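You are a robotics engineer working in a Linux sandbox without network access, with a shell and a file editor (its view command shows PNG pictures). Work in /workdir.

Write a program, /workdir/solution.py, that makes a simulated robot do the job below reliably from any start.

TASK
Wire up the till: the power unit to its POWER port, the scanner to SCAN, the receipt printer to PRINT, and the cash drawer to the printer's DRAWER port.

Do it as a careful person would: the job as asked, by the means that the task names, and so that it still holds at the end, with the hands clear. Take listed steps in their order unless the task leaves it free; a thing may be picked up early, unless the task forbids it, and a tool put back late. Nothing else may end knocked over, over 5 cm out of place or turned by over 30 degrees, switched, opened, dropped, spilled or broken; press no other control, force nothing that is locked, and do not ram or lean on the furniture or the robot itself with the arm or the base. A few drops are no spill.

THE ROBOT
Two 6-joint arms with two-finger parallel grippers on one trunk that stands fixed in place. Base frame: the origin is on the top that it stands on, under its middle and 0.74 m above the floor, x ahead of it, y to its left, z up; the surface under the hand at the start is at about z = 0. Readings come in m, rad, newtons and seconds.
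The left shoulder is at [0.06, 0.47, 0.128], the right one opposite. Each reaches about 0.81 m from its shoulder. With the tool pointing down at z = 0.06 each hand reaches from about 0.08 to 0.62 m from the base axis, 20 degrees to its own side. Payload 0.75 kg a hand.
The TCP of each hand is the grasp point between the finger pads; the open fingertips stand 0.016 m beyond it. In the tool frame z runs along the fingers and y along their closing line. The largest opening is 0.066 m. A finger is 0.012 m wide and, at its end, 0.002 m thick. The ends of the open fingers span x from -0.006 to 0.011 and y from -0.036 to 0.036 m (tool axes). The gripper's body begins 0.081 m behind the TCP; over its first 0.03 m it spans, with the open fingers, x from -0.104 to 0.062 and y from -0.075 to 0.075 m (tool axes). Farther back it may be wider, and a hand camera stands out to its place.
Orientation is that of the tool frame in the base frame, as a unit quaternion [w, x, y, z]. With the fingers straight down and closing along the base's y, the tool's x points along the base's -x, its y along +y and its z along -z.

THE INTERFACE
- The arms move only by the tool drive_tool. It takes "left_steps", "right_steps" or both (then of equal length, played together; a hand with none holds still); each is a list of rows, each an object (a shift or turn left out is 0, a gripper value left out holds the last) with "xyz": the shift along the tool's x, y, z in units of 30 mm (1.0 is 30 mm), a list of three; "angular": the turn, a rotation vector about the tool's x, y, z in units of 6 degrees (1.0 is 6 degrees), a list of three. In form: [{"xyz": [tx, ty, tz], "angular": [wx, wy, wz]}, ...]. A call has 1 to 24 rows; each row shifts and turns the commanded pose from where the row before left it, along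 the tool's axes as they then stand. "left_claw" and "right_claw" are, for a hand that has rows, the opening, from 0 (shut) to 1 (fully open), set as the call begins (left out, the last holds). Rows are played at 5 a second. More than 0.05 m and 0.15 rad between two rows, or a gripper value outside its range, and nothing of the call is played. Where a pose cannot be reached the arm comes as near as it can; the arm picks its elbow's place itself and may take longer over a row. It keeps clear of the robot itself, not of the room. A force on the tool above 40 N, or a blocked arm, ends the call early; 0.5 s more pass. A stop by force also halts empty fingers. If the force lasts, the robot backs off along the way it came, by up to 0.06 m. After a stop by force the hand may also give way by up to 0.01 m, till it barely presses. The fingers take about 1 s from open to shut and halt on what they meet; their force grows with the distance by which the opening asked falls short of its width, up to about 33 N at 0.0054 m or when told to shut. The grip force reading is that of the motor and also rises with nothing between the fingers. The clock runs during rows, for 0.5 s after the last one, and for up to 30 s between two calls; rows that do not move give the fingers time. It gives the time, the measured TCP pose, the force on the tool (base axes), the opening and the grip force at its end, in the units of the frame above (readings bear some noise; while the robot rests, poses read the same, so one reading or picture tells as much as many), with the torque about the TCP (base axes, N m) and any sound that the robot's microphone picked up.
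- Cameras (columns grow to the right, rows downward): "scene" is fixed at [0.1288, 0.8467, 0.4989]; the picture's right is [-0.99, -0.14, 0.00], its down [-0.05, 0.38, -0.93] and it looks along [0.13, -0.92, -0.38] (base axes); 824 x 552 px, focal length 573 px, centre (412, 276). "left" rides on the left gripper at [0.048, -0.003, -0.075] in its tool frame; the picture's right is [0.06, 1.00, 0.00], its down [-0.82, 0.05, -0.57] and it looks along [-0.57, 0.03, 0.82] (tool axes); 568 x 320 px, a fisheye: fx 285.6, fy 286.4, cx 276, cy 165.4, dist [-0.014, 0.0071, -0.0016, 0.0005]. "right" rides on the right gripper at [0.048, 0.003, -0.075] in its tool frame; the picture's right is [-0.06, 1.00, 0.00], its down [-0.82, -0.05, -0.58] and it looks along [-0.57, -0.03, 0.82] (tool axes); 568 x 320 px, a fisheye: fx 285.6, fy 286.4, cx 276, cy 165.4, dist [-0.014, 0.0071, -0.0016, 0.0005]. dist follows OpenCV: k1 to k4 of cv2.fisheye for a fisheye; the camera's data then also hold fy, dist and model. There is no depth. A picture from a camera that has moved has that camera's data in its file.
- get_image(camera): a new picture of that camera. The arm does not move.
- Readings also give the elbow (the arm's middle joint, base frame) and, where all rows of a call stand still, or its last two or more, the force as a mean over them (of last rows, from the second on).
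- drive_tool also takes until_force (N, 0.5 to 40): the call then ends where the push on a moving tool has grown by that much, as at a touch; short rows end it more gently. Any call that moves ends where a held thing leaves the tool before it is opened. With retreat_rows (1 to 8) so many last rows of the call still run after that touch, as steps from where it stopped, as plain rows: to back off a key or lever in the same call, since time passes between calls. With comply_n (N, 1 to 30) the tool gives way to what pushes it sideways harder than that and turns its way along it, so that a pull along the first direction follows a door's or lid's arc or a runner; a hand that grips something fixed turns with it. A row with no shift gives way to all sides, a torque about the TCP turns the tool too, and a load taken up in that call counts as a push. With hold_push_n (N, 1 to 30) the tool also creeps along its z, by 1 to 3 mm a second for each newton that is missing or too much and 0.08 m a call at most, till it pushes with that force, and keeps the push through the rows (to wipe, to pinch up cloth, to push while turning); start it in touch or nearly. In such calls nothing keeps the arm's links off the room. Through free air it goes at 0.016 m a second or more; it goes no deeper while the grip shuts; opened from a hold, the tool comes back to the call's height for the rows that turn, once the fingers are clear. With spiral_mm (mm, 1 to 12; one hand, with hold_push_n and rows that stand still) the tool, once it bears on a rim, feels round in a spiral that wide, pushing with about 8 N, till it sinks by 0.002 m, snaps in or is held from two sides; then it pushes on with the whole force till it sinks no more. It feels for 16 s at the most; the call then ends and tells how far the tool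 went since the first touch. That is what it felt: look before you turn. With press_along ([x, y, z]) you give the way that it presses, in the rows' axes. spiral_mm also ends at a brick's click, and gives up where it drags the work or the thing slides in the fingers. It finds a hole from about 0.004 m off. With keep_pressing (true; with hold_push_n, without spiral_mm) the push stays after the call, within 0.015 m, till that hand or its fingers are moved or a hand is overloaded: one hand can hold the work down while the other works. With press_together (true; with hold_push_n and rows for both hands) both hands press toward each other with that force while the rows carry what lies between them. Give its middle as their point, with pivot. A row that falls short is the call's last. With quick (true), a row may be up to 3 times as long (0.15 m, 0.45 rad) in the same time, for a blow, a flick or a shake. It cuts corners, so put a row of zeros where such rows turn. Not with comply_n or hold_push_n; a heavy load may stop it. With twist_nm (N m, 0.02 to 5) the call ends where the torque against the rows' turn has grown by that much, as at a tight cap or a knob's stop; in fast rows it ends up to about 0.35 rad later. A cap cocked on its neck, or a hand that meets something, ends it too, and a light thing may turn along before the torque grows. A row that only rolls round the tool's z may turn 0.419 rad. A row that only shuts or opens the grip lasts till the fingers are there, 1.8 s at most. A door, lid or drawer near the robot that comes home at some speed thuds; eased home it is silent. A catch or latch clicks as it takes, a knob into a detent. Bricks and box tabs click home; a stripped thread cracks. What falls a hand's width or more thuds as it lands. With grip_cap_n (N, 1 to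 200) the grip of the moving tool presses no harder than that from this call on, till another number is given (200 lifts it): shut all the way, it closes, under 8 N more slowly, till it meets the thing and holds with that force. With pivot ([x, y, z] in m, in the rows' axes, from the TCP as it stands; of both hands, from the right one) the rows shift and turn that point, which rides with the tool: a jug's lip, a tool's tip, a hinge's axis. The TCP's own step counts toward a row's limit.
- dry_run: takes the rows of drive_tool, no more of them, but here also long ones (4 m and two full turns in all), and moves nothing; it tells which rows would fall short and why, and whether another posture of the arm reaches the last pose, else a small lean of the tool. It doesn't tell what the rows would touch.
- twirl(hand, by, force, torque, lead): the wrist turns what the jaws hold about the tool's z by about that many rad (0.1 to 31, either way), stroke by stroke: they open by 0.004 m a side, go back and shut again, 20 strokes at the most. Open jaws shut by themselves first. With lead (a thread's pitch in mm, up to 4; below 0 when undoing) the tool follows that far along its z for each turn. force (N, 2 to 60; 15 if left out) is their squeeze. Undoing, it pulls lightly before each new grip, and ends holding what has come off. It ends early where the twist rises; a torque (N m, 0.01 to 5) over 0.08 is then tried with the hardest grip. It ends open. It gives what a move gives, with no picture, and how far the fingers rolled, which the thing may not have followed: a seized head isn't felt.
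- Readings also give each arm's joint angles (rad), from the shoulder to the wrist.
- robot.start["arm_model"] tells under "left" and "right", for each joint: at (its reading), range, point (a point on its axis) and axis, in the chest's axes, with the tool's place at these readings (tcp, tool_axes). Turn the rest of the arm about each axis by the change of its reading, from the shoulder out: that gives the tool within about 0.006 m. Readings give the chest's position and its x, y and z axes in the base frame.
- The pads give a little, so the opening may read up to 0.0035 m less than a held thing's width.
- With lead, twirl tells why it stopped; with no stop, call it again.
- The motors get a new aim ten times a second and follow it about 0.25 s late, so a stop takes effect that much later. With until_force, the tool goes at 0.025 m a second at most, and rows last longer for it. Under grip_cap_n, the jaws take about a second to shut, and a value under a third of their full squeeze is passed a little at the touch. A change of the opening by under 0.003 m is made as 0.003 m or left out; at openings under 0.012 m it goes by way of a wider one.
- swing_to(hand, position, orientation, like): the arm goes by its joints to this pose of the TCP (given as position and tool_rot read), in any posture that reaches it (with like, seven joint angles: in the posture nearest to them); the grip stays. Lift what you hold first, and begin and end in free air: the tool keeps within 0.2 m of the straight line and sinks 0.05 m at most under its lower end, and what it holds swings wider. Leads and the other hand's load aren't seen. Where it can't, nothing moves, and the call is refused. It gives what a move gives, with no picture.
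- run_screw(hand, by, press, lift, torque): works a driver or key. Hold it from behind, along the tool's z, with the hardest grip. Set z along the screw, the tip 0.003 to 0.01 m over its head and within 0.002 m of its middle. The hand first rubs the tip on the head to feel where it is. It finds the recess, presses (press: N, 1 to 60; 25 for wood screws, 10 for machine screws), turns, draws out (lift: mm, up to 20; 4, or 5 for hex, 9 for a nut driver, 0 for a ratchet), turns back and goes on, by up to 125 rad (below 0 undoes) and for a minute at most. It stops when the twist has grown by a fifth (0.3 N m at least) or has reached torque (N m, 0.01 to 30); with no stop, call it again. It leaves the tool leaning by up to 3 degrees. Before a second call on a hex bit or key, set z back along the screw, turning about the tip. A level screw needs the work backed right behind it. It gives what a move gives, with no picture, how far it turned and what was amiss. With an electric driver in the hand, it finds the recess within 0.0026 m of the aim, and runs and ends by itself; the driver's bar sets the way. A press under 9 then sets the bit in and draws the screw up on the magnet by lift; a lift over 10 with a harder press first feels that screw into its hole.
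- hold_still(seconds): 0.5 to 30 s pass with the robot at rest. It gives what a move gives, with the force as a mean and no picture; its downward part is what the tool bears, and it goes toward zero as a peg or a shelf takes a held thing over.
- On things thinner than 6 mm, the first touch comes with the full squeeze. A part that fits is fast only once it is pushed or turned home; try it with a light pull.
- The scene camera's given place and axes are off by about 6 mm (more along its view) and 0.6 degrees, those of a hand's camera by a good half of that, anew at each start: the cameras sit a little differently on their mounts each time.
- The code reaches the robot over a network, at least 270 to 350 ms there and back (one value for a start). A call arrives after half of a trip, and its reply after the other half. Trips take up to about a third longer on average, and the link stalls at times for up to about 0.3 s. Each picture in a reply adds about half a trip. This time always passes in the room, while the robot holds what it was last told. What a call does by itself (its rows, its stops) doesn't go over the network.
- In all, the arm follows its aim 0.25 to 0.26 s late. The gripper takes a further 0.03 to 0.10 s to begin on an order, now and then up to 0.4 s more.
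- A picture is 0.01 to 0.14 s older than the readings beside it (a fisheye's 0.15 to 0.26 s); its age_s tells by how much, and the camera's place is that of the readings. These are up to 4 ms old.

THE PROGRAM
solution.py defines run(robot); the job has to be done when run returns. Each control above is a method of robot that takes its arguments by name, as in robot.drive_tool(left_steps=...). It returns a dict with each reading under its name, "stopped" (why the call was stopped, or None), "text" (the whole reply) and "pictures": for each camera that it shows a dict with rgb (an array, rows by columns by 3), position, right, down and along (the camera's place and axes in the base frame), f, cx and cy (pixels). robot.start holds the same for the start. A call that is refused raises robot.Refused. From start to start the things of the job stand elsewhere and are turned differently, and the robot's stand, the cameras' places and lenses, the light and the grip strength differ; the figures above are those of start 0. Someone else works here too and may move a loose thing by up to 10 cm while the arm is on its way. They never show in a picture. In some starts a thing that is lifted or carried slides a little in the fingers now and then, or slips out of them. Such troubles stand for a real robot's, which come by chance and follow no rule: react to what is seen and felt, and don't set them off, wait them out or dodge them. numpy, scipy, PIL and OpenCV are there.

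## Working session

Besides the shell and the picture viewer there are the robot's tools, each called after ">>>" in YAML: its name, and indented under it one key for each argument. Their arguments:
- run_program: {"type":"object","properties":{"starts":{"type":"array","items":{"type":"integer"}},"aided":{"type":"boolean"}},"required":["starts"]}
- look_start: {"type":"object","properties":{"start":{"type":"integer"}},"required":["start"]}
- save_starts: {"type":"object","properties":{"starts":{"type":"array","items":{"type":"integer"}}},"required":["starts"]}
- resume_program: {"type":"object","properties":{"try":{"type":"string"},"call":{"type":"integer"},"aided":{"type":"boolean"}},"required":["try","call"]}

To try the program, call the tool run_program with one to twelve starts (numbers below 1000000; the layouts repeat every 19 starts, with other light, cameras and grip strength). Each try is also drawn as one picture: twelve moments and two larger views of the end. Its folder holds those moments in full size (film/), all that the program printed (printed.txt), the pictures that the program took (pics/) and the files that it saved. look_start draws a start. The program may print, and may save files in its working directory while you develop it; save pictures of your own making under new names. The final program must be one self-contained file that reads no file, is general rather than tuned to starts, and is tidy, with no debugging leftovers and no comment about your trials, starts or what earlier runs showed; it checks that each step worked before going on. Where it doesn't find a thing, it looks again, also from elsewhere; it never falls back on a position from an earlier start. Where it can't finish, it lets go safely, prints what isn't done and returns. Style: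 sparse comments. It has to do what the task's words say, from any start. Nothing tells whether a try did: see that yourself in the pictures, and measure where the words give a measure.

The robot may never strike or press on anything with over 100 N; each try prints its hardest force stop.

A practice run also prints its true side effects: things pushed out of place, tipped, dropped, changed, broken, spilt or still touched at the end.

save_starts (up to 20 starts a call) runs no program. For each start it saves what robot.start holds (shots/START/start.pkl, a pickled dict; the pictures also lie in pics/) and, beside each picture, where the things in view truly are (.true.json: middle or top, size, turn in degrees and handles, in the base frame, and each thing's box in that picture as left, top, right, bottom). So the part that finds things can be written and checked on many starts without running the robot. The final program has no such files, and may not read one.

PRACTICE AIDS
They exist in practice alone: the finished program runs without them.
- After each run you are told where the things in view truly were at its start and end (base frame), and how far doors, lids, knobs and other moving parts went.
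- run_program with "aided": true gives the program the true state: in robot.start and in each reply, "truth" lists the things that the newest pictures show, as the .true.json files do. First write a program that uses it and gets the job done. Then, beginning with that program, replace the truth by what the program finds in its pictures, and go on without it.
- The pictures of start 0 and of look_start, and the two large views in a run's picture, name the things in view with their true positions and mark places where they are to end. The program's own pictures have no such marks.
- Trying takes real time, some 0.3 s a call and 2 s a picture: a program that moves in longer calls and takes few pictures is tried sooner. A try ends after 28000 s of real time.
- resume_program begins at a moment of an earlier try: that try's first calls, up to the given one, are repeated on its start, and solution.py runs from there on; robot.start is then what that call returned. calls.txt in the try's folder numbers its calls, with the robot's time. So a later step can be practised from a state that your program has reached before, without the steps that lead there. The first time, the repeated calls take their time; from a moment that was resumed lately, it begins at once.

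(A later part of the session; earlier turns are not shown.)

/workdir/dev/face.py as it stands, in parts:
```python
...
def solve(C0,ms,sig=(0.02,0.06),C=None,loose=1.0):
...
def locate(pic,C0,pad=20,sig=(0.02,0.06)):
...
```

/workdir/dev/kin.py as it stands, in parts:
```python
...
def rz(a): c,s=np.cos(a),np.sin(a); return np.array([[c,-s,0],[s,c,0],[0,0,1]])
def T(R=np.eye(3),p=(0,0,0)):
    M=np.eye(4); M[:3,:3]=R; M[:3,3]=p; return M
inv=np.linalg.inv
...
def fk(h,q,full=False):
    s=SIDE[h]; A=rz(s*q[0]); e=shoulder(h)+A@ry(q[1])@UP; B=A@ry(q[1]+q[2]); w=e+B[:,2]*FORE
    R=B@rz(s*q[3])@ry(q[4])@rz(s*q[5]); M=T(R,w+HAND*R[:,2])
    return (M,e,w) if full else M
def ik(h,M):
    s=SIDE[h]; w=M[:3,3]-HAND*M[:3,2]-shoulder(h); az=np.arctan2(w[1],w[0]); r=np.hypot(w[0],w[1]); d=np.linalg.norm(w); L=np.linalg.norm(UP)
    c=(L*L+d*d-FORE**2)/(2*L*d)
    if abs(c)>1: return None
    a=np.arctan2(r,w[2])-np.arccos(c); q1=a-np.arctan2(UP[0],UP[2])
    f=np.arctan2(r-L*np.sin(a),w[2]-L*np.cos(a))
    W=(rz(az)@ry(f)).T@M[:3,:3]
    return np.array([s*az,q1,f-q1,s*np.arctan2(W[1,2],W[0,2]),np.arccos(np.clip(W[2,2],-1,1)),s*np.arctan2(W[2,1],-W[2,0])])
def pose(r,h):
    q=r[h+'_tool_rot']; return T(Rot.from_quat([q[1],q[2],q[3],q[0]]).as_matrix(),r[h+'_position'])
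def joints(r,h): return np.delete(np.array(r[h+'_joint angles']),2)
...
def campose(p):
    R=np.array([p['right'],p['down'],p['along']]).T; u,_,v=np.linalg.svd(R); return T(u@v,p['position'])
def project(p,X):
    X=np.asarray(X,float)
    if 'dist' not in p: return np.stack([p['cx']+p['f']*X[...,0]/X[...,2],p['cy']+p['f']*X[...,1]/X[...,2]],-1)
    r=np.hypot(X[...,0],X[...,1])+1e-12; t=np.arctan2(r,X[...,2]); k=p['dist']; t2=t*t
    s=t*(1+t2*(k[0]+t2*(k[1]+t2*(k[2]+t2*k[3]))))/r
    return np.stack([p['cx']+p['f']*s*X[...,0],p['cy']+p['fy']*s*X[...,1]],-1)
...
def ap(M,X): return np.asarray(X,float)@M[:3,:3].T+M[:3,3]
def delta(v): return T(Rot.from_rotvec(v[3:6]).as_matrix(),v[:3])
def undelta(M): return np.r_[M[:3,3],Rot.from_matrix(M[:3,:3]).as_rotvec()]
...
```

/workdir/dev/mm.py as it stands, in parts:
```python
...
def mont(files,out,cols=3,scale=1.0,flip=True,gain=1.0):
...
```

View /workdir/view/a.jpg

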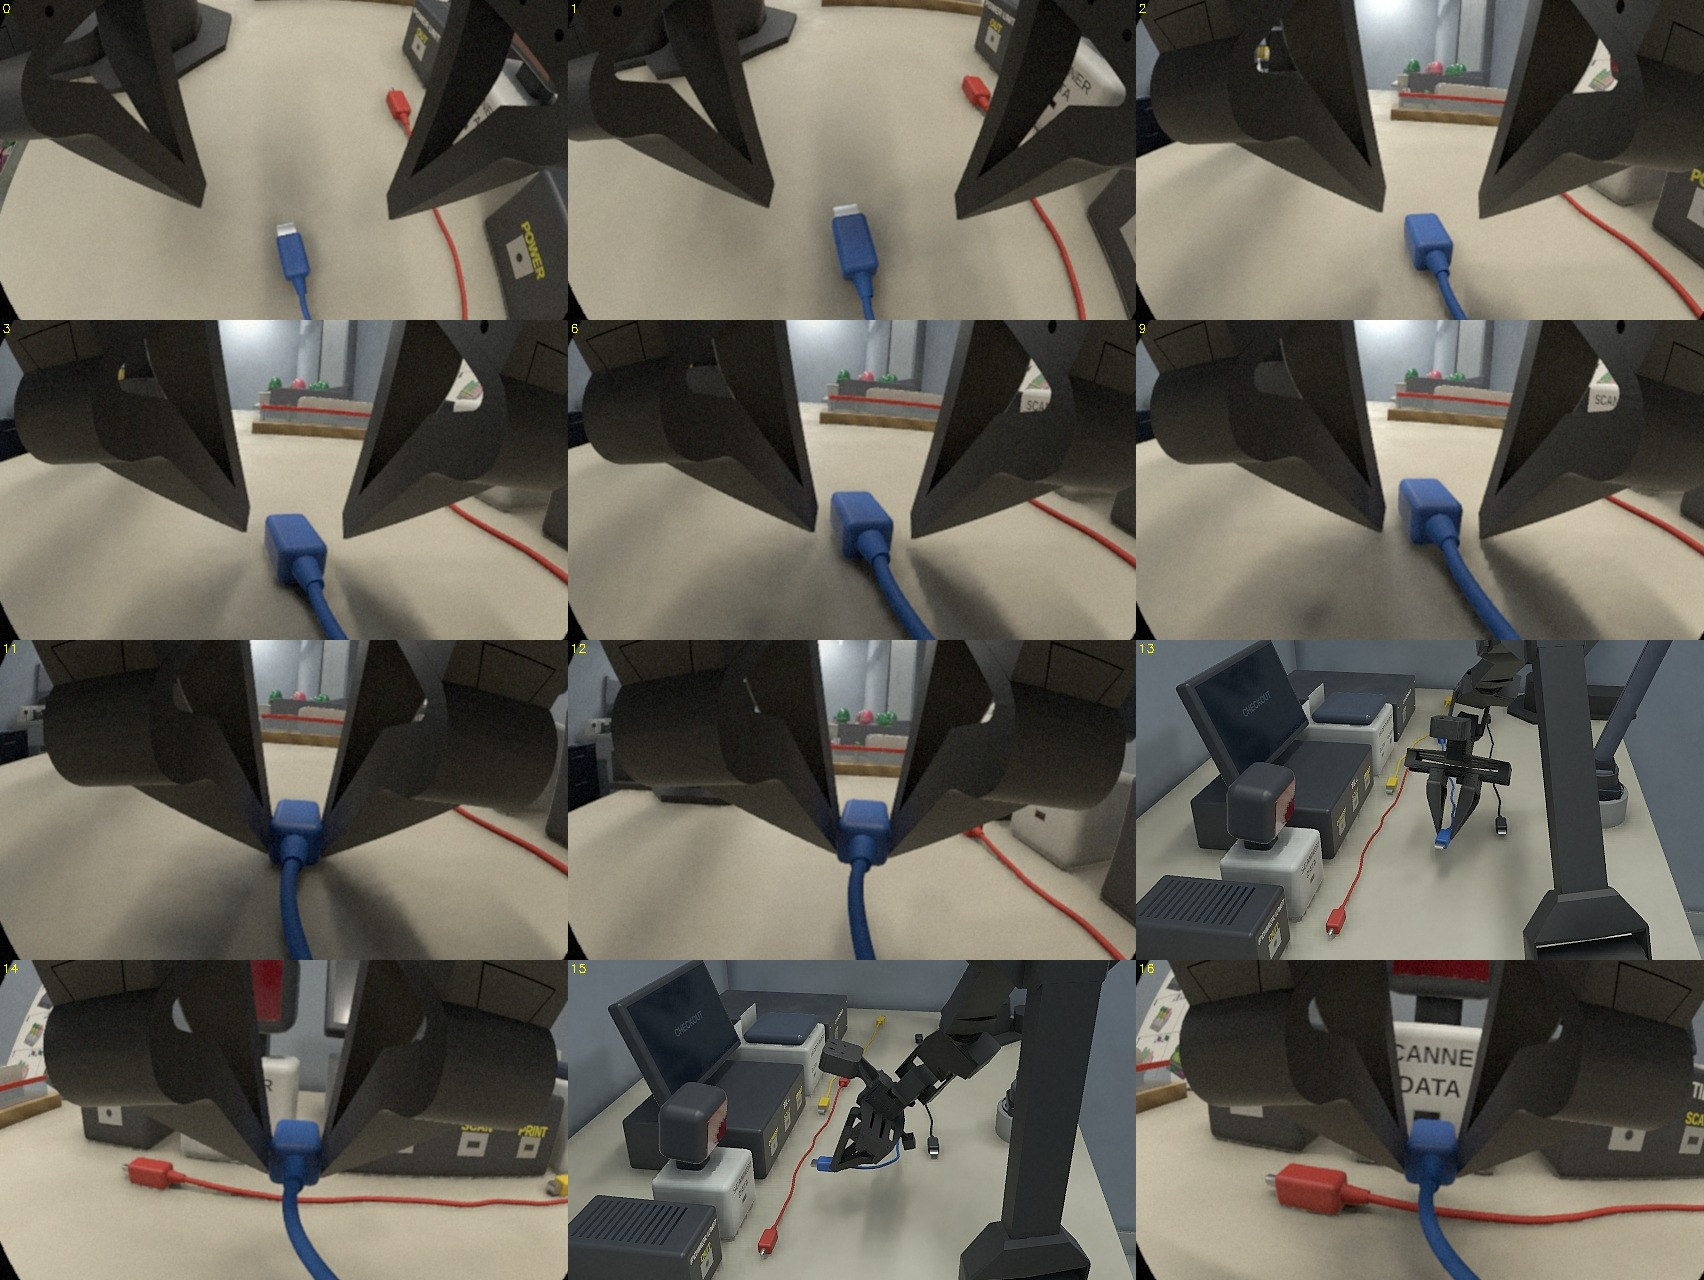

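```bash
cd /workdir; cat > dev/v4.py <<'E'
import sys; sys.path.insert(0,'/workdir/dev')
from face import *; from mm import mont
def crop(f,c,w=60,h=36,s=4.5,rot=False):
    im=cv2.imread(f)[::-1,::-1] if isinstance(f,str) else f[::-1,::-1,::-1]
    im=cv2.getRectSubPix(np.ascontiguousarray(im),(2*w,2*h) if not rot else (2*h,2*w),c)
    if rot: im=cv2.rotate(im,cv2.ROTATE_90_CLOCKWISE)
    return cv2.resize(im,None,fx=s,fy=s,interpolation=cv2.INTER_CUBIC)
L=pickle.load(open('runs/005_start0/log.pkl','rb'))['log']
H=[l for l in pickle.load(open('runs/004_start0/log.pkl','rb'))['log'] if l['tag']=='hand']
r='runs/003_start0/pics/'
ims=[crop(r+'007_left.png',(370,270)),crop(r+'014_left.png',(360,250)),crop(r+'012_left.png',(505,247)),crop(r+'020_right.png',(130,236)),crop(L[1]['pic']['rgb'],(287,248),rot=True),crop(H[-1]['pic']['rgb'],(475,262),rot=True),
crop(H[0]['pic']['rgb'],(290,185),rot=True),crop(H[4]['pic']['rgb'],(325,175),rot=True),crop(L[16]['pic']['rgb'],(295,185))]
mont(ims,'view/a.jpg',3,1,flip=False,gain=1.5)
E
python3 dev/v4.py
```

```text
(no output)
```

View /workdir/view/a.jpg

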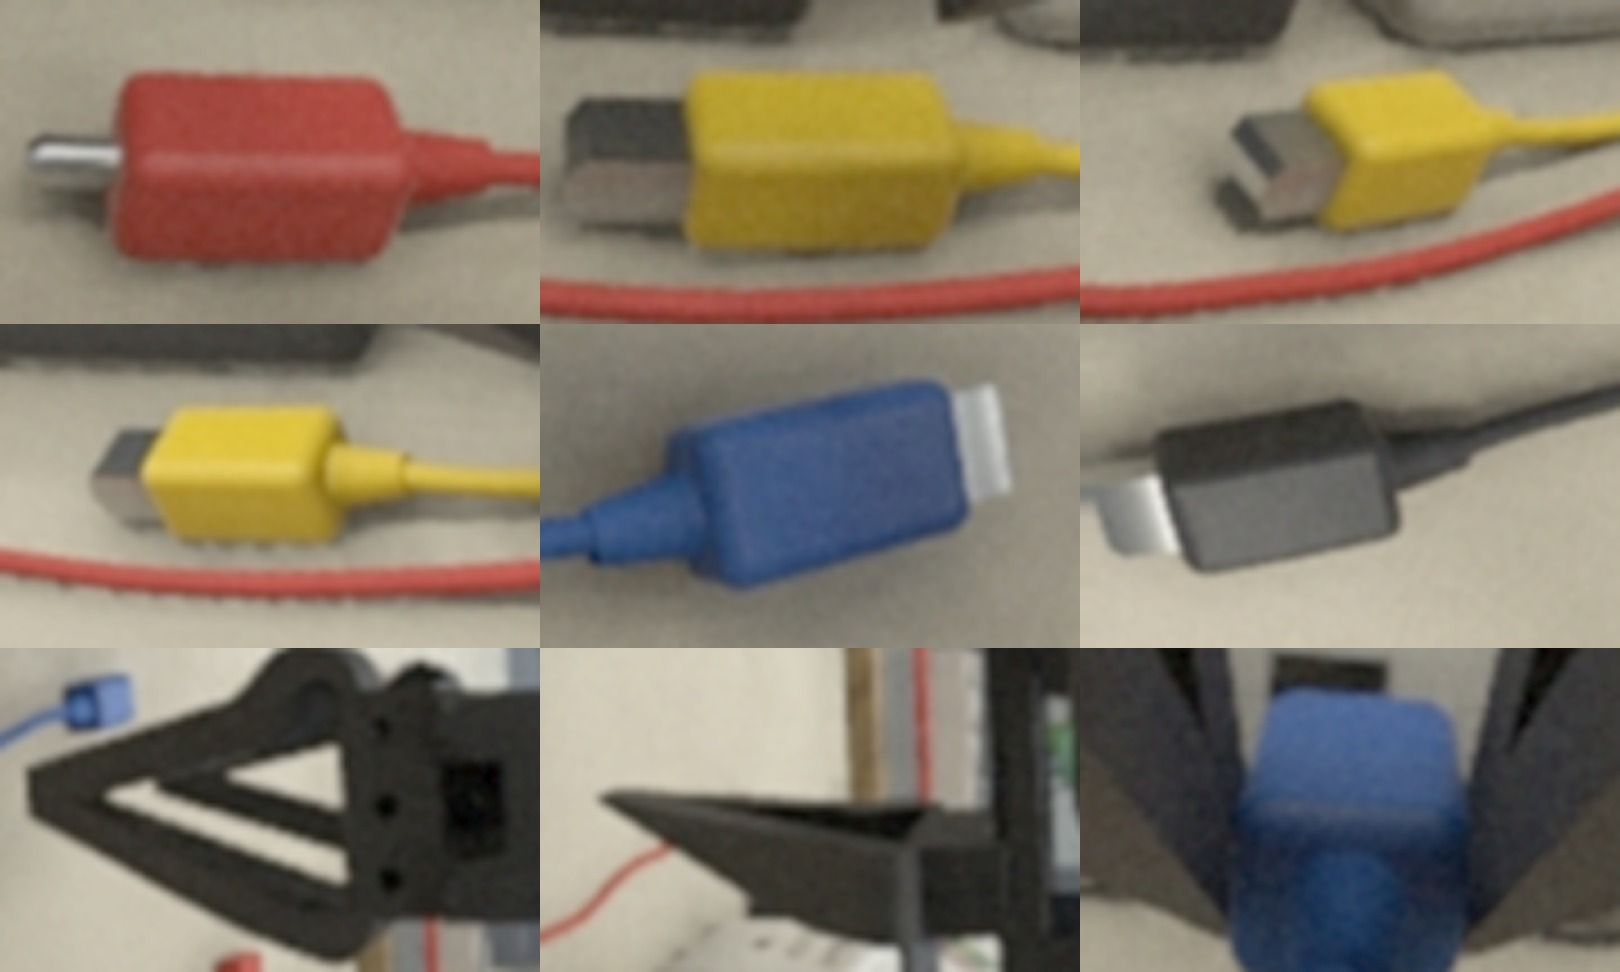

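```bash
cd /workdir; cat > dev/v5.py <<'E'
import sys; sys.path.insert(0,'/workdir/dev')
from face import *; from mm import mont
L=pickle.load(open('runs/005_start0/log.pkl','rb'))['log']
H=[l for l in pickle.load(open('runs/004_start0/log.pkl','rb'))['log'] if l['tag']=='hand']
ims=[]
for l in (L[0],L[2],H[-1]):
    K=inv(pose(l['r'],'left'))@campose(l['pic']); gap=l['r']['left_finger_gap']; print(gap)
    for s in (1,-1):
        res=0.00015
        Z,X=np.meshgrid(np.arange(-0.055,0.025,res),np.arange(-0.03,0.03,res),indexing='ij')
        uv=project(l['pic'],ap(inv(K),np.stack([X,np.full_like(X,s*gap/2),Z],-1))).astype('f4')
        im=cv2.remap(l['pic']['rgb'][...,::-1],uv[...,0],uv[...,1],cv2.INTER_CUBIC); im=(255*(im/255.)**0.5).astype('u1')
        for x in np.arange(-0.02,0.021,0.01):
            for z in np.arange(-0.05,0.021,0.01): cv2.circle(im,(int((x+0.03)/res),int((z+0.055)/res)),3 if abs(x)+abs(z)<1e-6 else 1,(0,0,255),-1)
        ims.append(im)
mont(ims[::2]+ims[1::2],'view/a.jpg',3,1,flip=False)
E
python3 dev/v5.py
```

```text
0.0661
0.0329
0.0175
```

View /workdir/view/a.jpg

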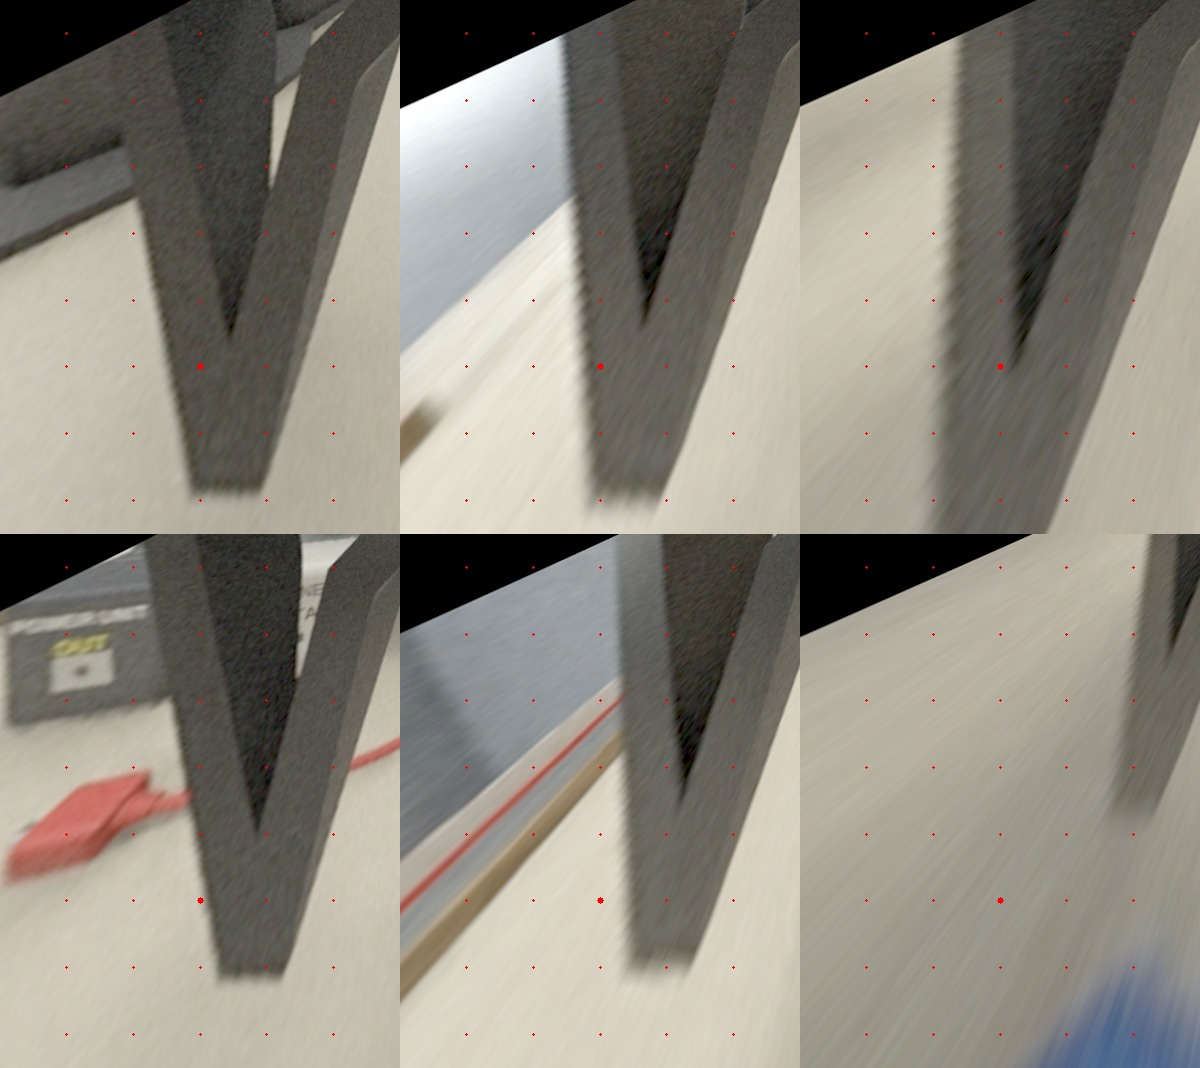

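```bash
cd /workdir; cat > dev/plug.py <<'E'
from face import *
BODY=np.array([0.028,0.017,0.015]); ROUND=[0.002]
_a,_b=np.meshgrid(np.linspace(0,np.pi/2,5),np.linspace(0,np.pi/2,5))
OCT=np.stack([np.cos(_a)*np.cos(_b),np.cos(_a)*np.sin(_b),np.sin(_a)],-1).reshape(-1,3)
SIGNS=np.array([[a,b,c] for a in(1,-1) for b in(1,-1) for c in(1,-1)])
def likeness(rgb,colour):
    r,g,b=np.moveaxis(rgb+4.0,-1,0); s=r+g+b
    if colour=='red': return np.clip(((r-np.maximum(g,b))/s-0.06)/0.14,0,1)
    if colour=='yellow': return np.clip(((np.minimum(r,g)-b)/s-0.09)/0.12,0,1)
    if colour=='blue': return np.clip(((b-r)/s-0.05)/0.14,0,1)
    return np.clip((120-s/3)/60,0,1)*np.clip(2.5-(np.max(rgb,-1)-np.min(rgb,-1))/(s/3+30)/0.2,0,1)
def outline(M,step=0.0012):
    """M: plug in camera. Returns plug-frame silhouette points and tangents."""
    P=(SIGNS[:,None]*(BODY/2-ROUND[0]+ROUND[0]*OCT)).reshape(-1,3); X=ap(M,P)
    c=M[:3,3]/np.linalg.norm(M[:3,3]); u=np.cross([0,1,0],c); u/=np.linalg.norm(u); v=np.cross(c,u)
    H=P[cv2.convexHull((np.stack([X@u,X@v],-1)/(X@c)[:,None]*1000).astype('f4'),returnPoints=False)[:,0]]
    H=np.vstack([H,H[:1]]); Y=ap(M,H); Y=Y/(Y@c)[:,None]*np.linalg.norm(M[:3,3]); s=np.r_[0,np.cumsum(np.linalg.norm(np.diff(Y,axis=0),axis=1))]
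    t=np.arange(0,s[-1],step); f=lambda t:np.stack([np.interp(t%s[-1],s,H[:,k]) for k in range(3)],-1)
    return f(t),f(t+step/3)-f(t-step/3)
def normals(pic,M,P,D):
    uv=project(pic,ap(M,P)); t=project(pic,ap(M,P+D*0.1))-uv; t/=np.linalg.norm(t,axis=1,keepdims=True)+1e-12
    return uv,np.stack([t[:,1],-t[:,0]],-1)
def edges(pic,uv,n,reach,like):
    if 'smooth' not in pic: pic['smooth']=cv2.GaussianBlur(pic['rgb'].astype('f4'),(0,0),0.6)
    t=np.arange(-reach-3,reach+3.01,0.5); tang=np.stack([-n[:,1],n[:,0]],-1); prof=0
    for k in (-1,0,1):
        S=((uv+k*tang)[:,None]+t[:,None]*n[:,None]).astype('f4'); prof=prof+cv2.remap(pic['smooth'],S[...,0],S[...,1],cv2.INTER_LINEAR,borderMode=cv2.BORDER_REPLICATE)/3
    L=like(prof); a,b=prof[:,2:-10],prof[:,10:-2]
    g=np.linalg.norm(prof[:,8:-4]-prof[:,4:-8],axis=-1)
    score=g*L[:,2:-10]*np.clip(L[:,2:-10]-L[:,10:-2],0,1)*np.exp(-0.5*(t[6:-6]/(reach+1))**2)
    k=score.argmax(1); i=np.arange(len(k)); a,b=a[i,k],b[i,k]; d=a-b; contrast=np.linalg.norm(d,axis=1)
    win=prof[i[:,None],k[:,None]+np.arange(2,11)]
    mix=np.clip(np.einsum('nkc,nc->nk',win-b[:,None],d)/(contrast[:,None]**2+1e-6),0,1)
    off=t[k+2]+0.5*(mix.sum(1)-0.5)
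    h,w=pic['rgb'].shape[:2]; e=uv+off[:,None]*n
    ok=(score[i,k]>5)&(e[:,0]>3)&(e[:,0]<w-4)&(e[:,1]>3)&(e[:,1]<h-4)
    return e,ok*np.clip(contrast/50,0,1)
def fit(pic,M0,sig,shape,like,reaches=(8,5,3,2,2),M=None):
    v=np.zeros(6) if M is None else undelta(inv(M0)@M); sig=np.array(sig,float)
    for reach in reaches:
        uv,n,P=shape(M0@delta(v)); e,w0=edges(pic,uv,n,reach,like)
        res=lambda v:((project(pic,ap(M0@delta(v),P))-e)*n).sum(1)
        for it in range(3):
            r=res(v); J=np.stack([(res(v+1e-6*d)-r)/1e-6 for d in np.eye(6)],-1)
            w=w0/(1+(r/(0.3*reach))**2)**2/(0.4*reach)**2
            H=(J.T*w)@J+np.diag(1/sig**2); v=v-np.linalg.solve(H,(J.T*w)@r+v/sig**2)
    r=res(v); return M0@delta(v),np.linalg.inv(H),dict(uv=uv,e=e,w=w0,r=r,n=n,P=P,share=np.mean((abs(r)<1)&(w0>0.2)))
def plug_shape(pic,held=False):
    def shape(M):
        P,D=outline(M); uv,n=normals(pic,M,P,D); n*=np.sign(((uv-uv.mean(0))*n).sum(1))[:,None]
        stem=project(pic,ap(M,np.outer(np.linspace(-0.014,-0.045,14),[1,0,0]))); px=pic['f']/np.linalg.norm(M[:3,3])
        keep=np.linalg.norm(uv[:,None]-stem,axis=-1).min(1)>0.0048*px
        return uv[keep],n[keep],P[keep]
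    return shape
def show(pic,info,s=5,size=(110,80),c=None):
    c=info['uv'].mean(0) if c is None else c; o=np.round(c-np.array(size)/2)
    im=cv2.warpAffine(pic['rgb'][...,::-1],np.array([[s,0,-s*o[0]],[0,s,-s*o[1]]],float),(int(size[0]*s),int(size[1]*s)),flags=cv2.INTER_CUBIC); im=(255*(im/255.)**0.7).astype('u1')
    for e,n,r,w in zip(info['e'],info['n'],info['r'],info['w']):
        cv2.circle(im,tuple(np.round((e+r*n-o)*s).astype(int).tolist()),1,(0,255,0),-1)
        if w>0.2: cv2.circle(im,tuple(np.round((e-o)*s).astype(int).tolist()),1,(255,0,255),-1)
    return im[::-1,::-1].copy()
E
cat > dev/v6.py <<'E'
import sys; sys.path.insert(0,'/workdir/dev')
from plug import *; from mm import mont
np.set_printoptions(suppress=True,precision=2,linewidth=170)
V=[]
D=pickle.load(open('runs/004_start0/log.pkl','rb')); row=T(p=(0.385,0.075,0.03))
for l in D['log']:
    if l['tag']!='face': continue
    r=locate(l['pic'],inv(row)@campose(l['pic']),25); C=row@r[0]
    for t in l['truth']:
        if 'plug' not in t['name']: continue
        M=inv(C)@T(rz(np.radians(90-t['yaw'])),np.array(t['centre'])+[0,0,-0.0005]); uv=project(l['pic'],M[:3,3])
        if 60<uv[0]<500 and 25<uv[1]<110 and np.linalg.norm(M[:3,3])<0.19: V.append((l['pic'],C,M,t))
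print(len(V))
for L_,r_ in ((0.026,0.002),(0.027,0.002),(0.028,0.002),(0.029,0.002),(0.028,0.001),(0.028,0.0015),(0.028,0.0025),(0.028,0.003)):
    BODY[0]=L_; ROUND[0]=r_; rs=[]; ims=[]; zs=[]
    for pic,C,M,t in V:
        col=t['name'].split()[0]
        M1,cov,info=fit(pic,M,[0.005,0.005,0.005,0.005,0.005,0.03],plug_shape(pic),lambda x:likeness(x,col),(14,10,6,4,3,2,2))
        rs.append(np.sqrt(np.mean(np.minimum(info['r'][info['w']>0.2]**2,1)))); zs.append(1000*(C@M1)[2,3])
        if (L_,r_)==(0.028,0.002): print(t['name'],t['centre'],t['yaw'],1000*((C@M1)[:3,3]-t['centre']),90-Rot.from_matrix((C@M1)[:3,:3]).as_euler('zyx',degrees=True)[0],info['share']); ims.append(show(pic,info,3.5))
    print(L_,r_,np.median(rs),np.median(zs))
    if ims: mont(ims[:12],'view/a.jpg',4,1,flip=False)
E
python3 dev/v6.py
```

```text
17
0.026 0.002 0.6887751624808781 6.2125072654910936
0.027 0.002 0.6509798045100961 6.214138510642176
red plug [0.338, 0.315, 0.008] 0.0 [ 2.3   0.85 -2.62] -0.6710410717815307 0.6428571428571429
red plug [0.338, 0.315, 0.008] 0.0 [ 2.17  0.19 -2.59] -0.04687111154836998 0.8169014084507042
red plug [0.338, 0.315, 0.008] 0.0 [ 5.72  3.61 -5.27] -0.16568119697359407 0.7971014492753623
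red plug [0.338, 0.315, 0.008] 0.0 [ 5.62  2.06 -4.63] -0.4378964372604912 0.8873239436619719
yellow plug [0.35, -0.033, 0.008] 3.0 [ 0.08  1.17 -0.79] 2.306498263294287 0.3787878787878788
yellow plug [0.35, -0.033, 0.008] 3.0 [ 3.53 -2.13 -3.65] 2.3710913611665063 0.4788732394366197
yellow plug [0.35, -0.033, 0.008] 3.0 [ 0.16 -0.68 -1.46] 0.7730391851357723 0.9
blue plug [0.295, -0.262, 0.008] -171.0 [-0.84 -2.41 -1.54] 189.0705040934824 0.2903225806451613
red plug [0.332, -0.134, 0.008] 176.0 [ 1.44 -1.06 -0.98] 177.79564797021703 0.6714285714285714
red plug [0.332, -0.134, 0.008] 176.0 [ 1.3  -1.03 -1.43] 176.99985023921744 0.5571428571428572
blue plug [0.295, -0.262, 0.008] -171.0 [ 0.7  -1.5  -1.29] 188.63461633937135 0.26153846153846155
red plug [0.332, -0.134, 0.008] 176.0 [-1.18  2.62  0.81] 177.89146986977025 0.6212121212121212
yellow plug [0.35, -0.033, 0.008] 3.0 [ 3.17 -0.49 -3.06] 1.1491448257044965 0.704225352112676
red plug [0.332, -0.134, 0.008] 176.0 [-0.78  0.89 -0.58] 177.47531577869404 0.6617647058823529
yellow plug [0.35, -0.033, 0.008] 3.0 [ 2.65 -0.73 -2.12] 1.6232624784275629 0.8428571428571429
yellow plug [0.35, -0.033, 0.008] 3.0 [ 4.66 -3.06 -4.06] 0.8979751520822674 0.7571428571428571
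yellow plug [0.35, -0.033, 0.008] 3.0 [ 3.38 -2.26 -2.74] 1.815535825084396 0.6956521739130435
0.028 0.002 0.628223844409939 5.879735245267637
0.029 0.002 0.5625163506961285 5.141102825056532
0.028 0.001 0.671102883449538 3.501706982014838
0.028 0.0015 0.6354934763300742 4.6457885912405406
0.028 0.0025 0.5851668795757986 6.536025899153683
0.028 0.003 0.570094393961297 7.779320099254624
```

View /workdir/view/a.jpg

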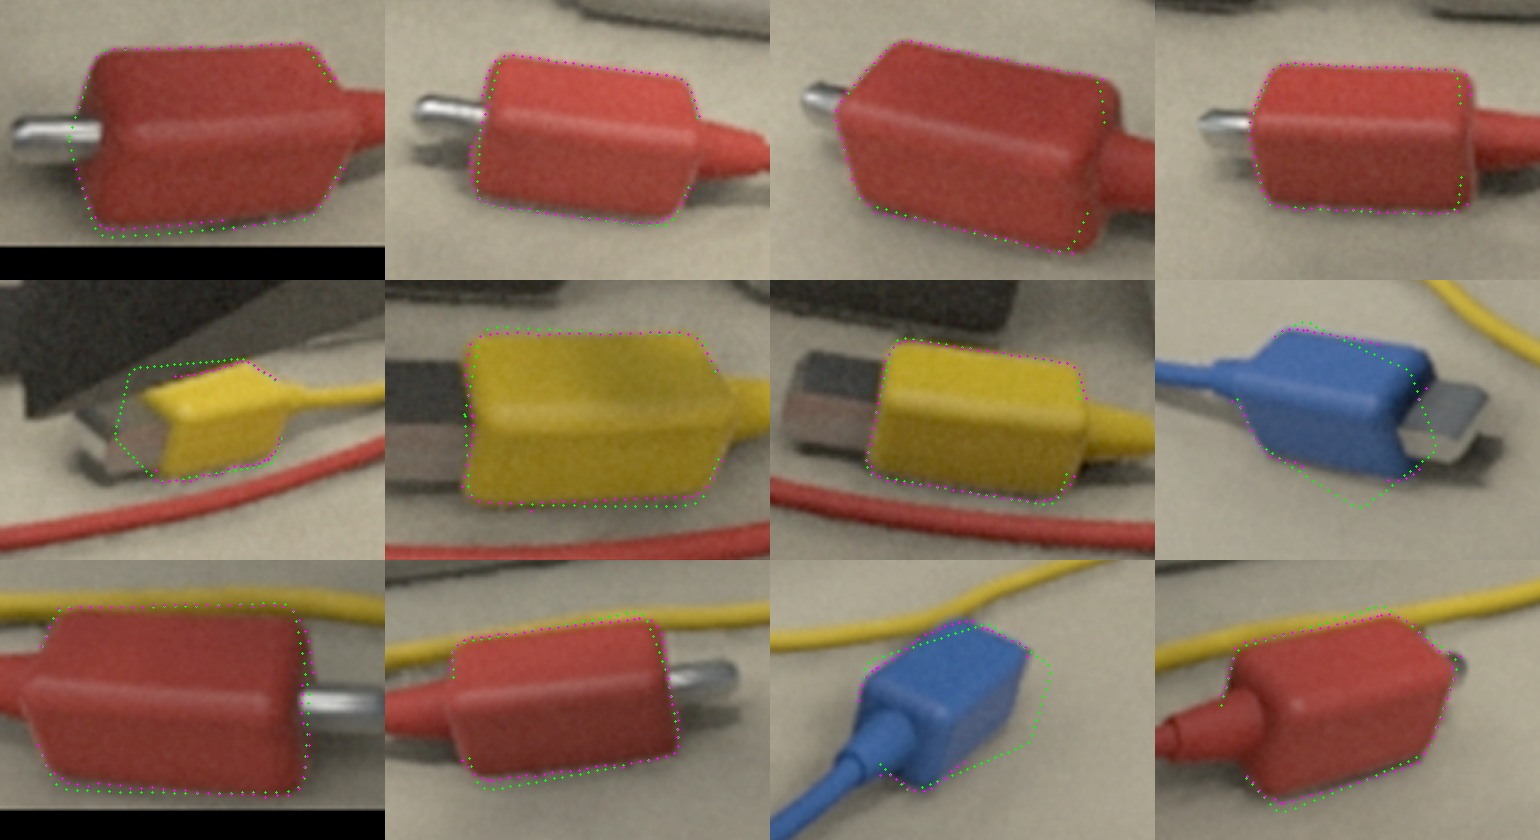

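```bash
cd /workdir; cat > dev/v6b.py <<'E'
exec(open('dev/v6.py').read().split("print(len(V))")[0])
V=[v for v in V if v[3]['name']!='blue plug']
for L_,W_,H_,r_ in ((30,17,15,2),(30,17,15,2.5),(30,17,15,3),(31,17,15,2.5),(31,17,15,3),(32,17,15,3),(30,16.5,14.5,2.5),(30,16.5,14.5,2),(30,16,14,2)):
    BODY[:]=np.array([L_,W_,H_])/1000; ROUND[0]=r_/1000; rs=[]; zs=[]
    for pic,C,M,t in V:
        col=t['name'].split()[0]
        M1,cov,info=fit(pic,M,[0.005,0.005,0.005,0.005,0.005,0.03],plug_shape(pic),lambda x:likeness(x,col),(14,10,6,4,3,2,2))
        rs.append(np.sqrt(np.mean(np.minimum(info['r'][info['w']>0.2]**2,1)))); zs.append(1000*((C@M1)[:3,3]-t['centre']+[0,0,0.0005]))
    print(L_,W_,H_,r_,round(np.median(rs),3),np.median(zs,0))
BODY[:]=(0.030,0.017,0.015); ROUND[0]=0.0025
L=pickle.load(open('runs/005_start0/log.pkl','rb'))['log']; ims=[]
for i in (1,2,3,6,11,12,14,16):
    l=L[i]; pic=l['pic']; t=[t for t in l['truth'] if t['name']=='blue plug'][0]; C=campose(pic)
    M=inv(C)@T(rz(np.radians(90-t['yaw'])) if i<14 else rz(-np.radians(t['yaw']+90)),np.array(t['centre'])+[0,0,-0.0005])
    if i>=14: M=Mh
    M1,cov,info=fit(pic,M,[0.005,0.005,0.005,0.05,0.05,0.05],plug_shape(pic),lambda x:likeness(x,'blue'),(20,14,10,6,4,3,2,2)); Mh=M1
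    W=C@M1; Tt=inv(pose(l['r'],'left'))@W
    print(i,t['centre'],t['yaw'],t['tilt'],1000*W[:3,3],Rot.from_matrix(W[:3,:3]).as_euler('ZYX',degrees=True),'tool',1000*Tt[:3,3],'sd',1000*np.sqrt(np.diag(cov)),round(info['share'],2)); ims.append(show(pic,info,3.5,(110,100)))
mont(ims,'view/a.jpg',4,1,flip=False)
E
python3 dev/v6b.py
```

```text
30 17 15 2 0.518 [ 5.28 -0.82 -3.66]
30 17 15 2.5 0.494 [ 3.46 -1.   -2.19]
30 17 15 3 0.47 [ 2.56 -0.99 -1.04]
31 17 15 2.5 0.516 [ 3.27 -1.08 -2.21]
31 17 15 3 0.524 [ 2.04 -0.57 -1.53]
32 17 15 3 0.515 [ 1.81 -0.92 -1.45]
30 16.5 14.5 2.5 0.541 [ 1.42 -0.75 -0.9 ]
30 16.5 14.5 2 0.519 [ 3.04 -0.79 -2.1 ]
30 16 14 2 0.602 [-0.41 -0.93  0.26]
1 [0.224, 0.18, 0.008] 9.0 90 [224.29 178.84   6.93] [83.19  0.12 -0.84] tool [ 8.72  1.59 58.72] sd [ 0.79  0.27  1.38 38.15 49.   30.17] 0.2
2 [0.224, 0.18, 0.008] 9.0 90 [226.22 182.42   3.45] [82.32 -0.59  0.28] tool [ 5.9  -2.25 57.89] sd [ 1.41  0.35  1.   32.07 32.13 30.79] 0.42
3 [0.224, 0.18, 0.008] 9.0 90 [227.21 184.51   3.07] [82.09 -0.3   1.17] tool [ 7.47 -3.57 31.67] sd [ 0.76  0.38  0.51 22.9  27.1  32.32] 0.44
6 [0.224, 0.18, 0.008] 9.0 90 [227.27 184.15   3.54] [82.47 -0.56  0.9 ] tool [ 0.61 -2.05 25.78] sd [ 0.73  0.35  0.45 21.94 25.47 30.26] 0.49
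11 [0.226, 0.181, 0.008] -8.0 90 [228.27 180.82   5.53] [97.55  0.48  1.38] tool [-0.76 -3.9  18.2 ] sd [ 2.05  0.79  0.93 33.78 30.87 47.5 ] 0.34
12 [0.224, 0.187, 0.052] -8.0 91 [224.92 184.22  50.39] [97.98  0.87  0.53] tool [ 0.17 -2.96 15.81] sd [ 2.12  0.83  0.91 36.17 29.89 46.89] 0.25
14 [0.281, 0.218, 0.058] -88.0 91 [275.96 215.43  57.58] [17.03  2.45  1.7 ] tool [ 1.81 -3.23 14.07] sd [ 1.83  0.77  0.75 31.11 25.88 46.3 ] 0.36
16 [0.334, 0.265, 0.033] -89.0 91 [328.47 262.85  32.58] [16.17  1.7   2.17] tool [ 1.85 -3.24 13.74] sd [ 1.96  0.77  0.75 32.13 27.59 47.28] 0.32
```

View /workdir/view/a.jpg

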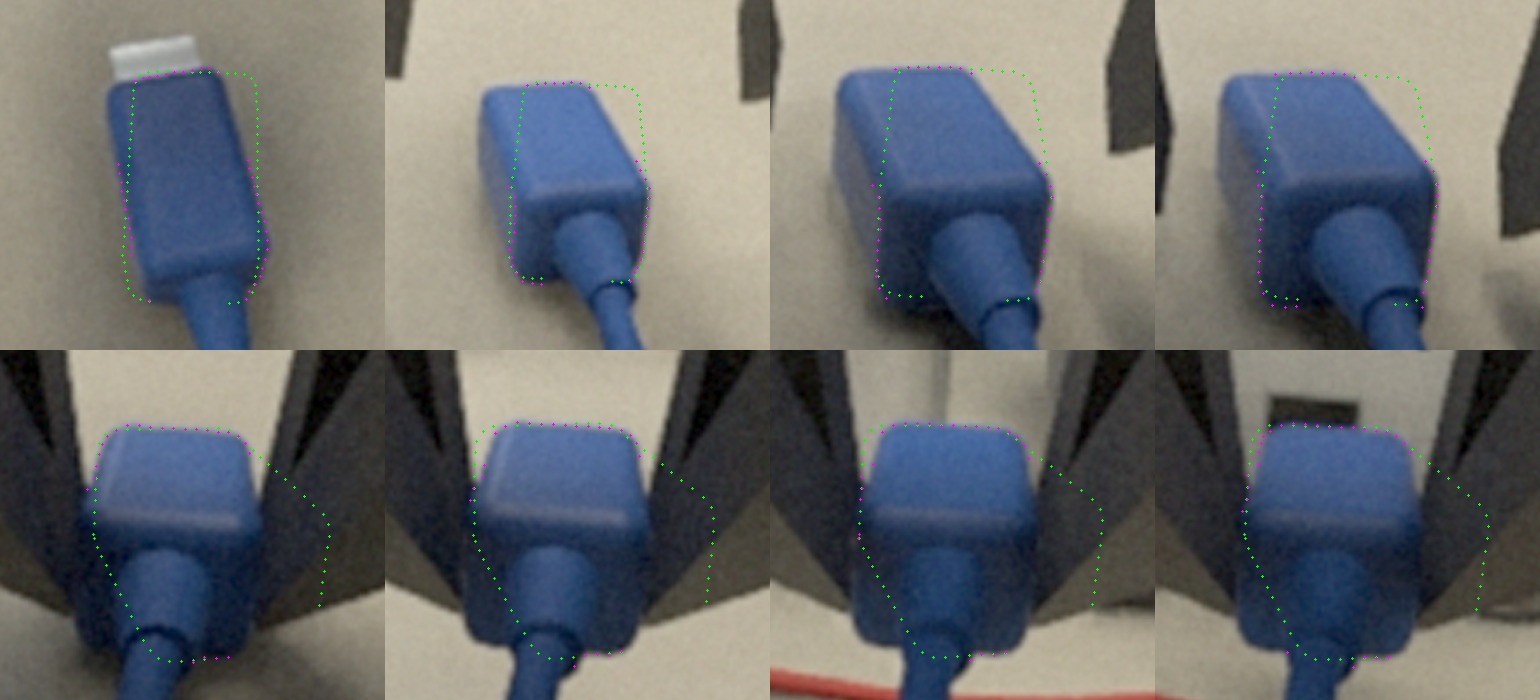

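```bash
cd /workdir; sed -i "s/90-t\['yaw'\]/90+t['yaw']/" dev/v6.py dev/v6b.py; sed -i "s/ if i<14 else rz(-np.radians(t\['yaw'\]+90))//; /if i>=14/d; s/ROUND\[0\]=0.0025/ROUND[0]=0.003/" dev/v6b.py; python3 dev/v6b.py
```

```text
30 17 15 2 0.441 [ 5.53 -0.8  -4.28]
30 17 15 2.5 0.416 [ 4.05 -0.94 -2.76]
30 17 15 3 0.384 [ 2.19 -0.72 -1.39]
31 17 15 2.5 0.447 [ 4.61 -1.1  -3.31]
31 17 15 3 0.467 [ 2.01 -0.38 -1.21]
32 17 15 3 0.425 [ 1.99 -0.36 -1.45]
30 16.5 14.5 2.5 0.44 [ 1.47 -0.44 -1.03]
30 16.5 14.5 2 0.424 [ 3.04 -0.87 -2.02]
30 16 14 2 0.498 [-0.43 -1.02  0.56]
1 [0.224, 0.18, 0.008] 9.0 90 [223.22 179.91   5.44] [97.42 -0.55 -0.66] tool [ 8.08  2.81 60.33] sd [ 0.43  0.12  0.81 19.29 43.36  8.88] 1.0
2 [0.224, 0.18, 0.008] 9.0 90 [223.04 180.64   4.74] [97.78 -0.42  0.81] tool [ 6.82  0.63 55.47] sd [ 0.89  0.3   0.61 21.56 19.83 11.07] 0.9
3 [0.224, 0.18, 0.008] 9.0 90 [223.46 181.32   4.76] [98.18 -0.52  1.37] tool [ 9.26 -0.37 27.97] sd [ 0.82  0.3   0.45 21.54 15.85 11.89] 0.7
6 [0.224, 0.18, 0.008] 9.0 90 [223.54 180.6    5.18] [97.86 -0.22  1.35] tool [ 2.74  1.06 21.9 ] sd [ 0.83  0.31  0.41 20.21 14.31 11.87] 0.71
11 [0.226, 0.181, 0.008] -8.0 90 [225.29 181.06   5.58] [80.46  0.34  0.22] tool [-0.62 -0.92 17.98] sd [ 0.92  0.09  0.42 20.96 17.3  10.66] 0.71
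12 [0.224, 0.187, 0.052] -8.0 91 [223.09 187.17  49.27] [80.4  -0.79  1.27] tool [-1.06 -0.7  18.38] sd [ 0.81  0.08  0.35 18.32 14.63  9.82] 0.73
14 [0.281, 0.218, 0.058] -88.0 91 [279.83 217.6   55.91] [ 0.32 -0.34  0.78] tool [-0.1  -1.06 17.83] sd [ 0.79  0.08  0.36 17.54 14.4   9.19] 0.77
16 [0.334, 0.265, 0.033] -89.0 91 [332.2  265.07  30.93] [ 0.23 -1.13  0.48] tool [ 0.06 -0.98 17.38] sd [ 0.69  0.08  0.31 18.05 13.55  9.2 ] 0.82
```

View /workdir/view/a.jpg

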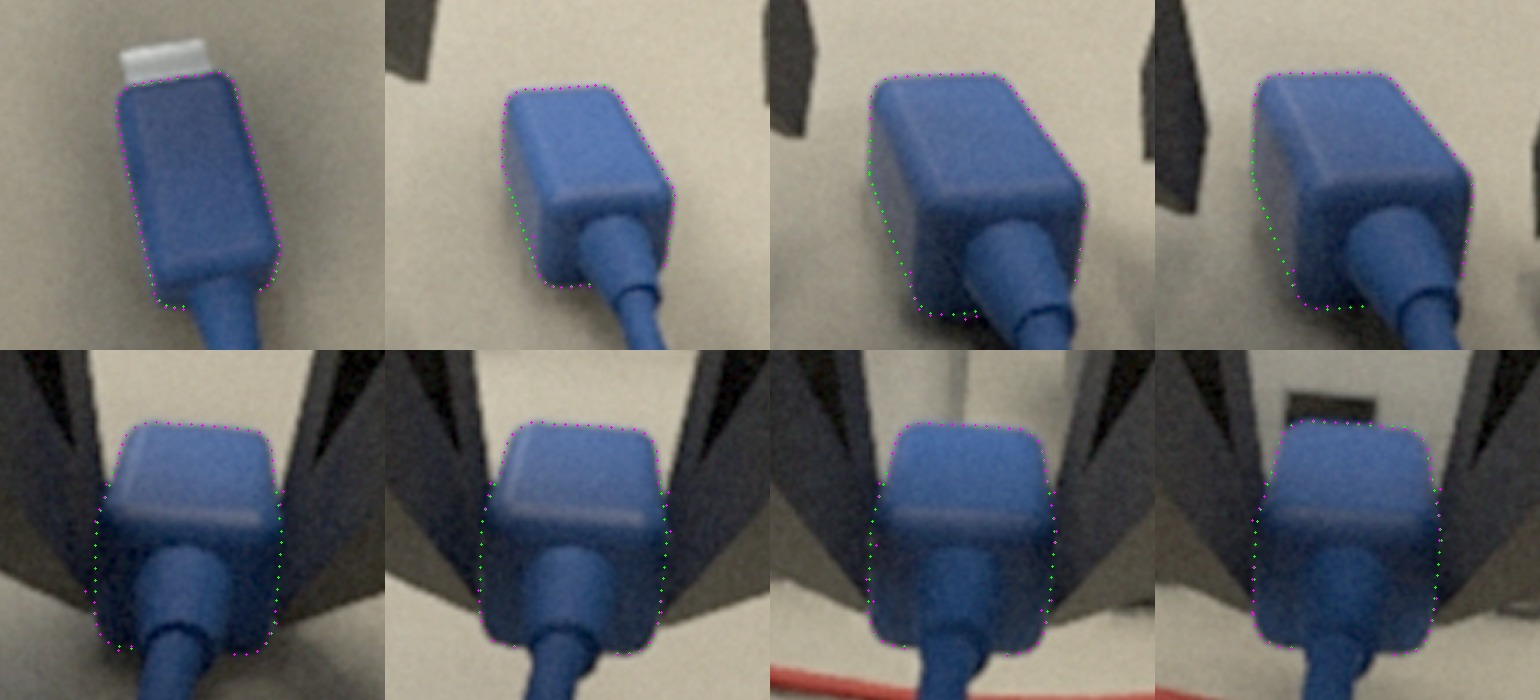

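```bash
cd /workdir; cat >> dev/kin.py <<'E'
def jac(h,q):
    M=fk(h,q); J=np.zeros((6,6))
    for j in range(6):
        N=fk(h,q+1e-6*np.eye(6)[j]); J[:3,j]=(N-M)[:3,3]/1e-6; J[3:,j]=Rot.from_matrix(N[:3,:3]@M[:3,:3].T).as_rotvec()/1e-6
    return J
E
cat > dev/k1.py <<'E'
import sys; sys.path.insert(0,'/workdir/dev')
from kin import *
np.set_printoptions(suppress=True,precision=3,linewidth=170)
for run,h in (('004_start0','left'),('004_start18','left'),('004_start18','right'),('005_start0','left')):
    D=pickle.load(open(f'runs/{run}/log.pkl','rb')); A=[];B=[];Q=[]
    for m in D['moves']:
        if m['h']!=h: continue
        if m['r']['stopped']: break
        r=m['r']; q=joints(r,h); A.append(q-ik(h,m['cmd'])); B.append(jac(h,q).T@np.r_[r[h+'_ft_force'],r[h+'_moment']]); Q.append(q)
    A,B,Q=map(np.array,(A,B,Q)); print(run,h,len(A))
    if len(A)<20 and run!='005_start0': continue
    dQ=np.diff(Q,axis=0)
    for j in range(6):
        k,c=np.polyfit(A[:,j],B[:,j],1); up=A[1:,j][dQ[:,j]>0.006]; dn=A[1:,j][dQ[:,j]<-0.006]
        print(j,f'K {k:.0f} c {c:.2f} corr {np.corrcoef(A[:,j],B[:,j])[0,1]:.2f}  up {1000*up.mean():.1f}+-{1000*up.std():.1f} dn {1000*dn.mean():.1f}+-{1000*dn.std():.1f}  tau up {B[1:,j][dQ[:,j]>0.006].mean():.2f} dn {B[1:,j][dQ[:,j]<-0.006].mean():.2f}')
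E
python3 dev/k1.py
```

```text
004_start0 left 37
0 K 53 c -0.22 corr 0.34  up -0.4+-2.6 dn 2.0+-2.1  tau up -0.27 dn -0.29
1 K 15 c 0.23 corr 0.44  up -9.4+-5.4 dn 8.0+-8.0  tau up 0.16 dn 0.30
2 K 105 c 0.19 corr 0.76  up -5.2+-7.8 dn 8.3+-4.7  tau up -0.90 dn 1.38
3 K 1 c 0.10 corr 0.02  up -0.9+-3.9 dn 8.5+-8.0  tau up 0.18 dn 0.04
4 K 15 c 0.27 corr 0.10  up -0.7+-3.7 dn 2.2+-5.6  tau up 0.62 dn 0.29
5 K 3 c 0.01 corr 0.38  up -6.8+-8.0 dn 3.1+-4.7  tau up -0.04 dn 0.04
004_start18 left 37
0 K 59 c -0.17 corr 0.37  up -2.6+-2.6 dn 2.9+-1.7  tau up -0.35 dn -0.17
1 K 18 c 0.18 corr 0.44  up -5.7+-3.3 dn 6.7+-6.8  tau up 0.10 dn 0.27
2 K 115 c 0.30 corr 0.80  up -5.5+-9.4 dn 6.8+-3.7  tau up -1.00 dn 1.36
3 K 1 c 0.09 corr 0.04  up -3.2+-4.5 dn 8.6+-10.5  tau up 0.13 dn 0.05
4 K 2 c 0.26 corr 0.02  up -3.4+-6.5 dn 0.3+-5.9  tau up 0.57 dn 0.32
5 K 2 c 0.01 corr 0.32  up -5.5+-9.8 dn 4.2+-5.5  tau up -0.04 dn 0.05
004_start18 right 1
005_start0 left 16
0 K 30 c 0.07 corr 0.34  up 0.5+-4.6 dn 4.8+-3.7  tau up -0.02 dn 0.37
1 K 91 c -0.25 corr 0.68  up -10.9+-2.4 dn 8.4+-4.4  tau up -0.28 dn 0.52
2 K 109 c -0.24 corr 0.66  up -5.8+-2.4 dn 9.3+-4.1  tau up -1.00 dn 0.99
3 K 4 c -0.05 corr 0.09  up -7.0+-0.0 dn 3.5+-1.6  tau up -0.11 dn 0.01
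4 K 50 c -0.02 corr 0.35  up -7.3+-3.0 dn -0.1+-2.5  tau up 0.13 dn -0.27
5 K 11 c -0.01 corr 0.68  up -4.8+-3.9 dn 5.1+-4.5  tau up -0.05 dn 0.09
```

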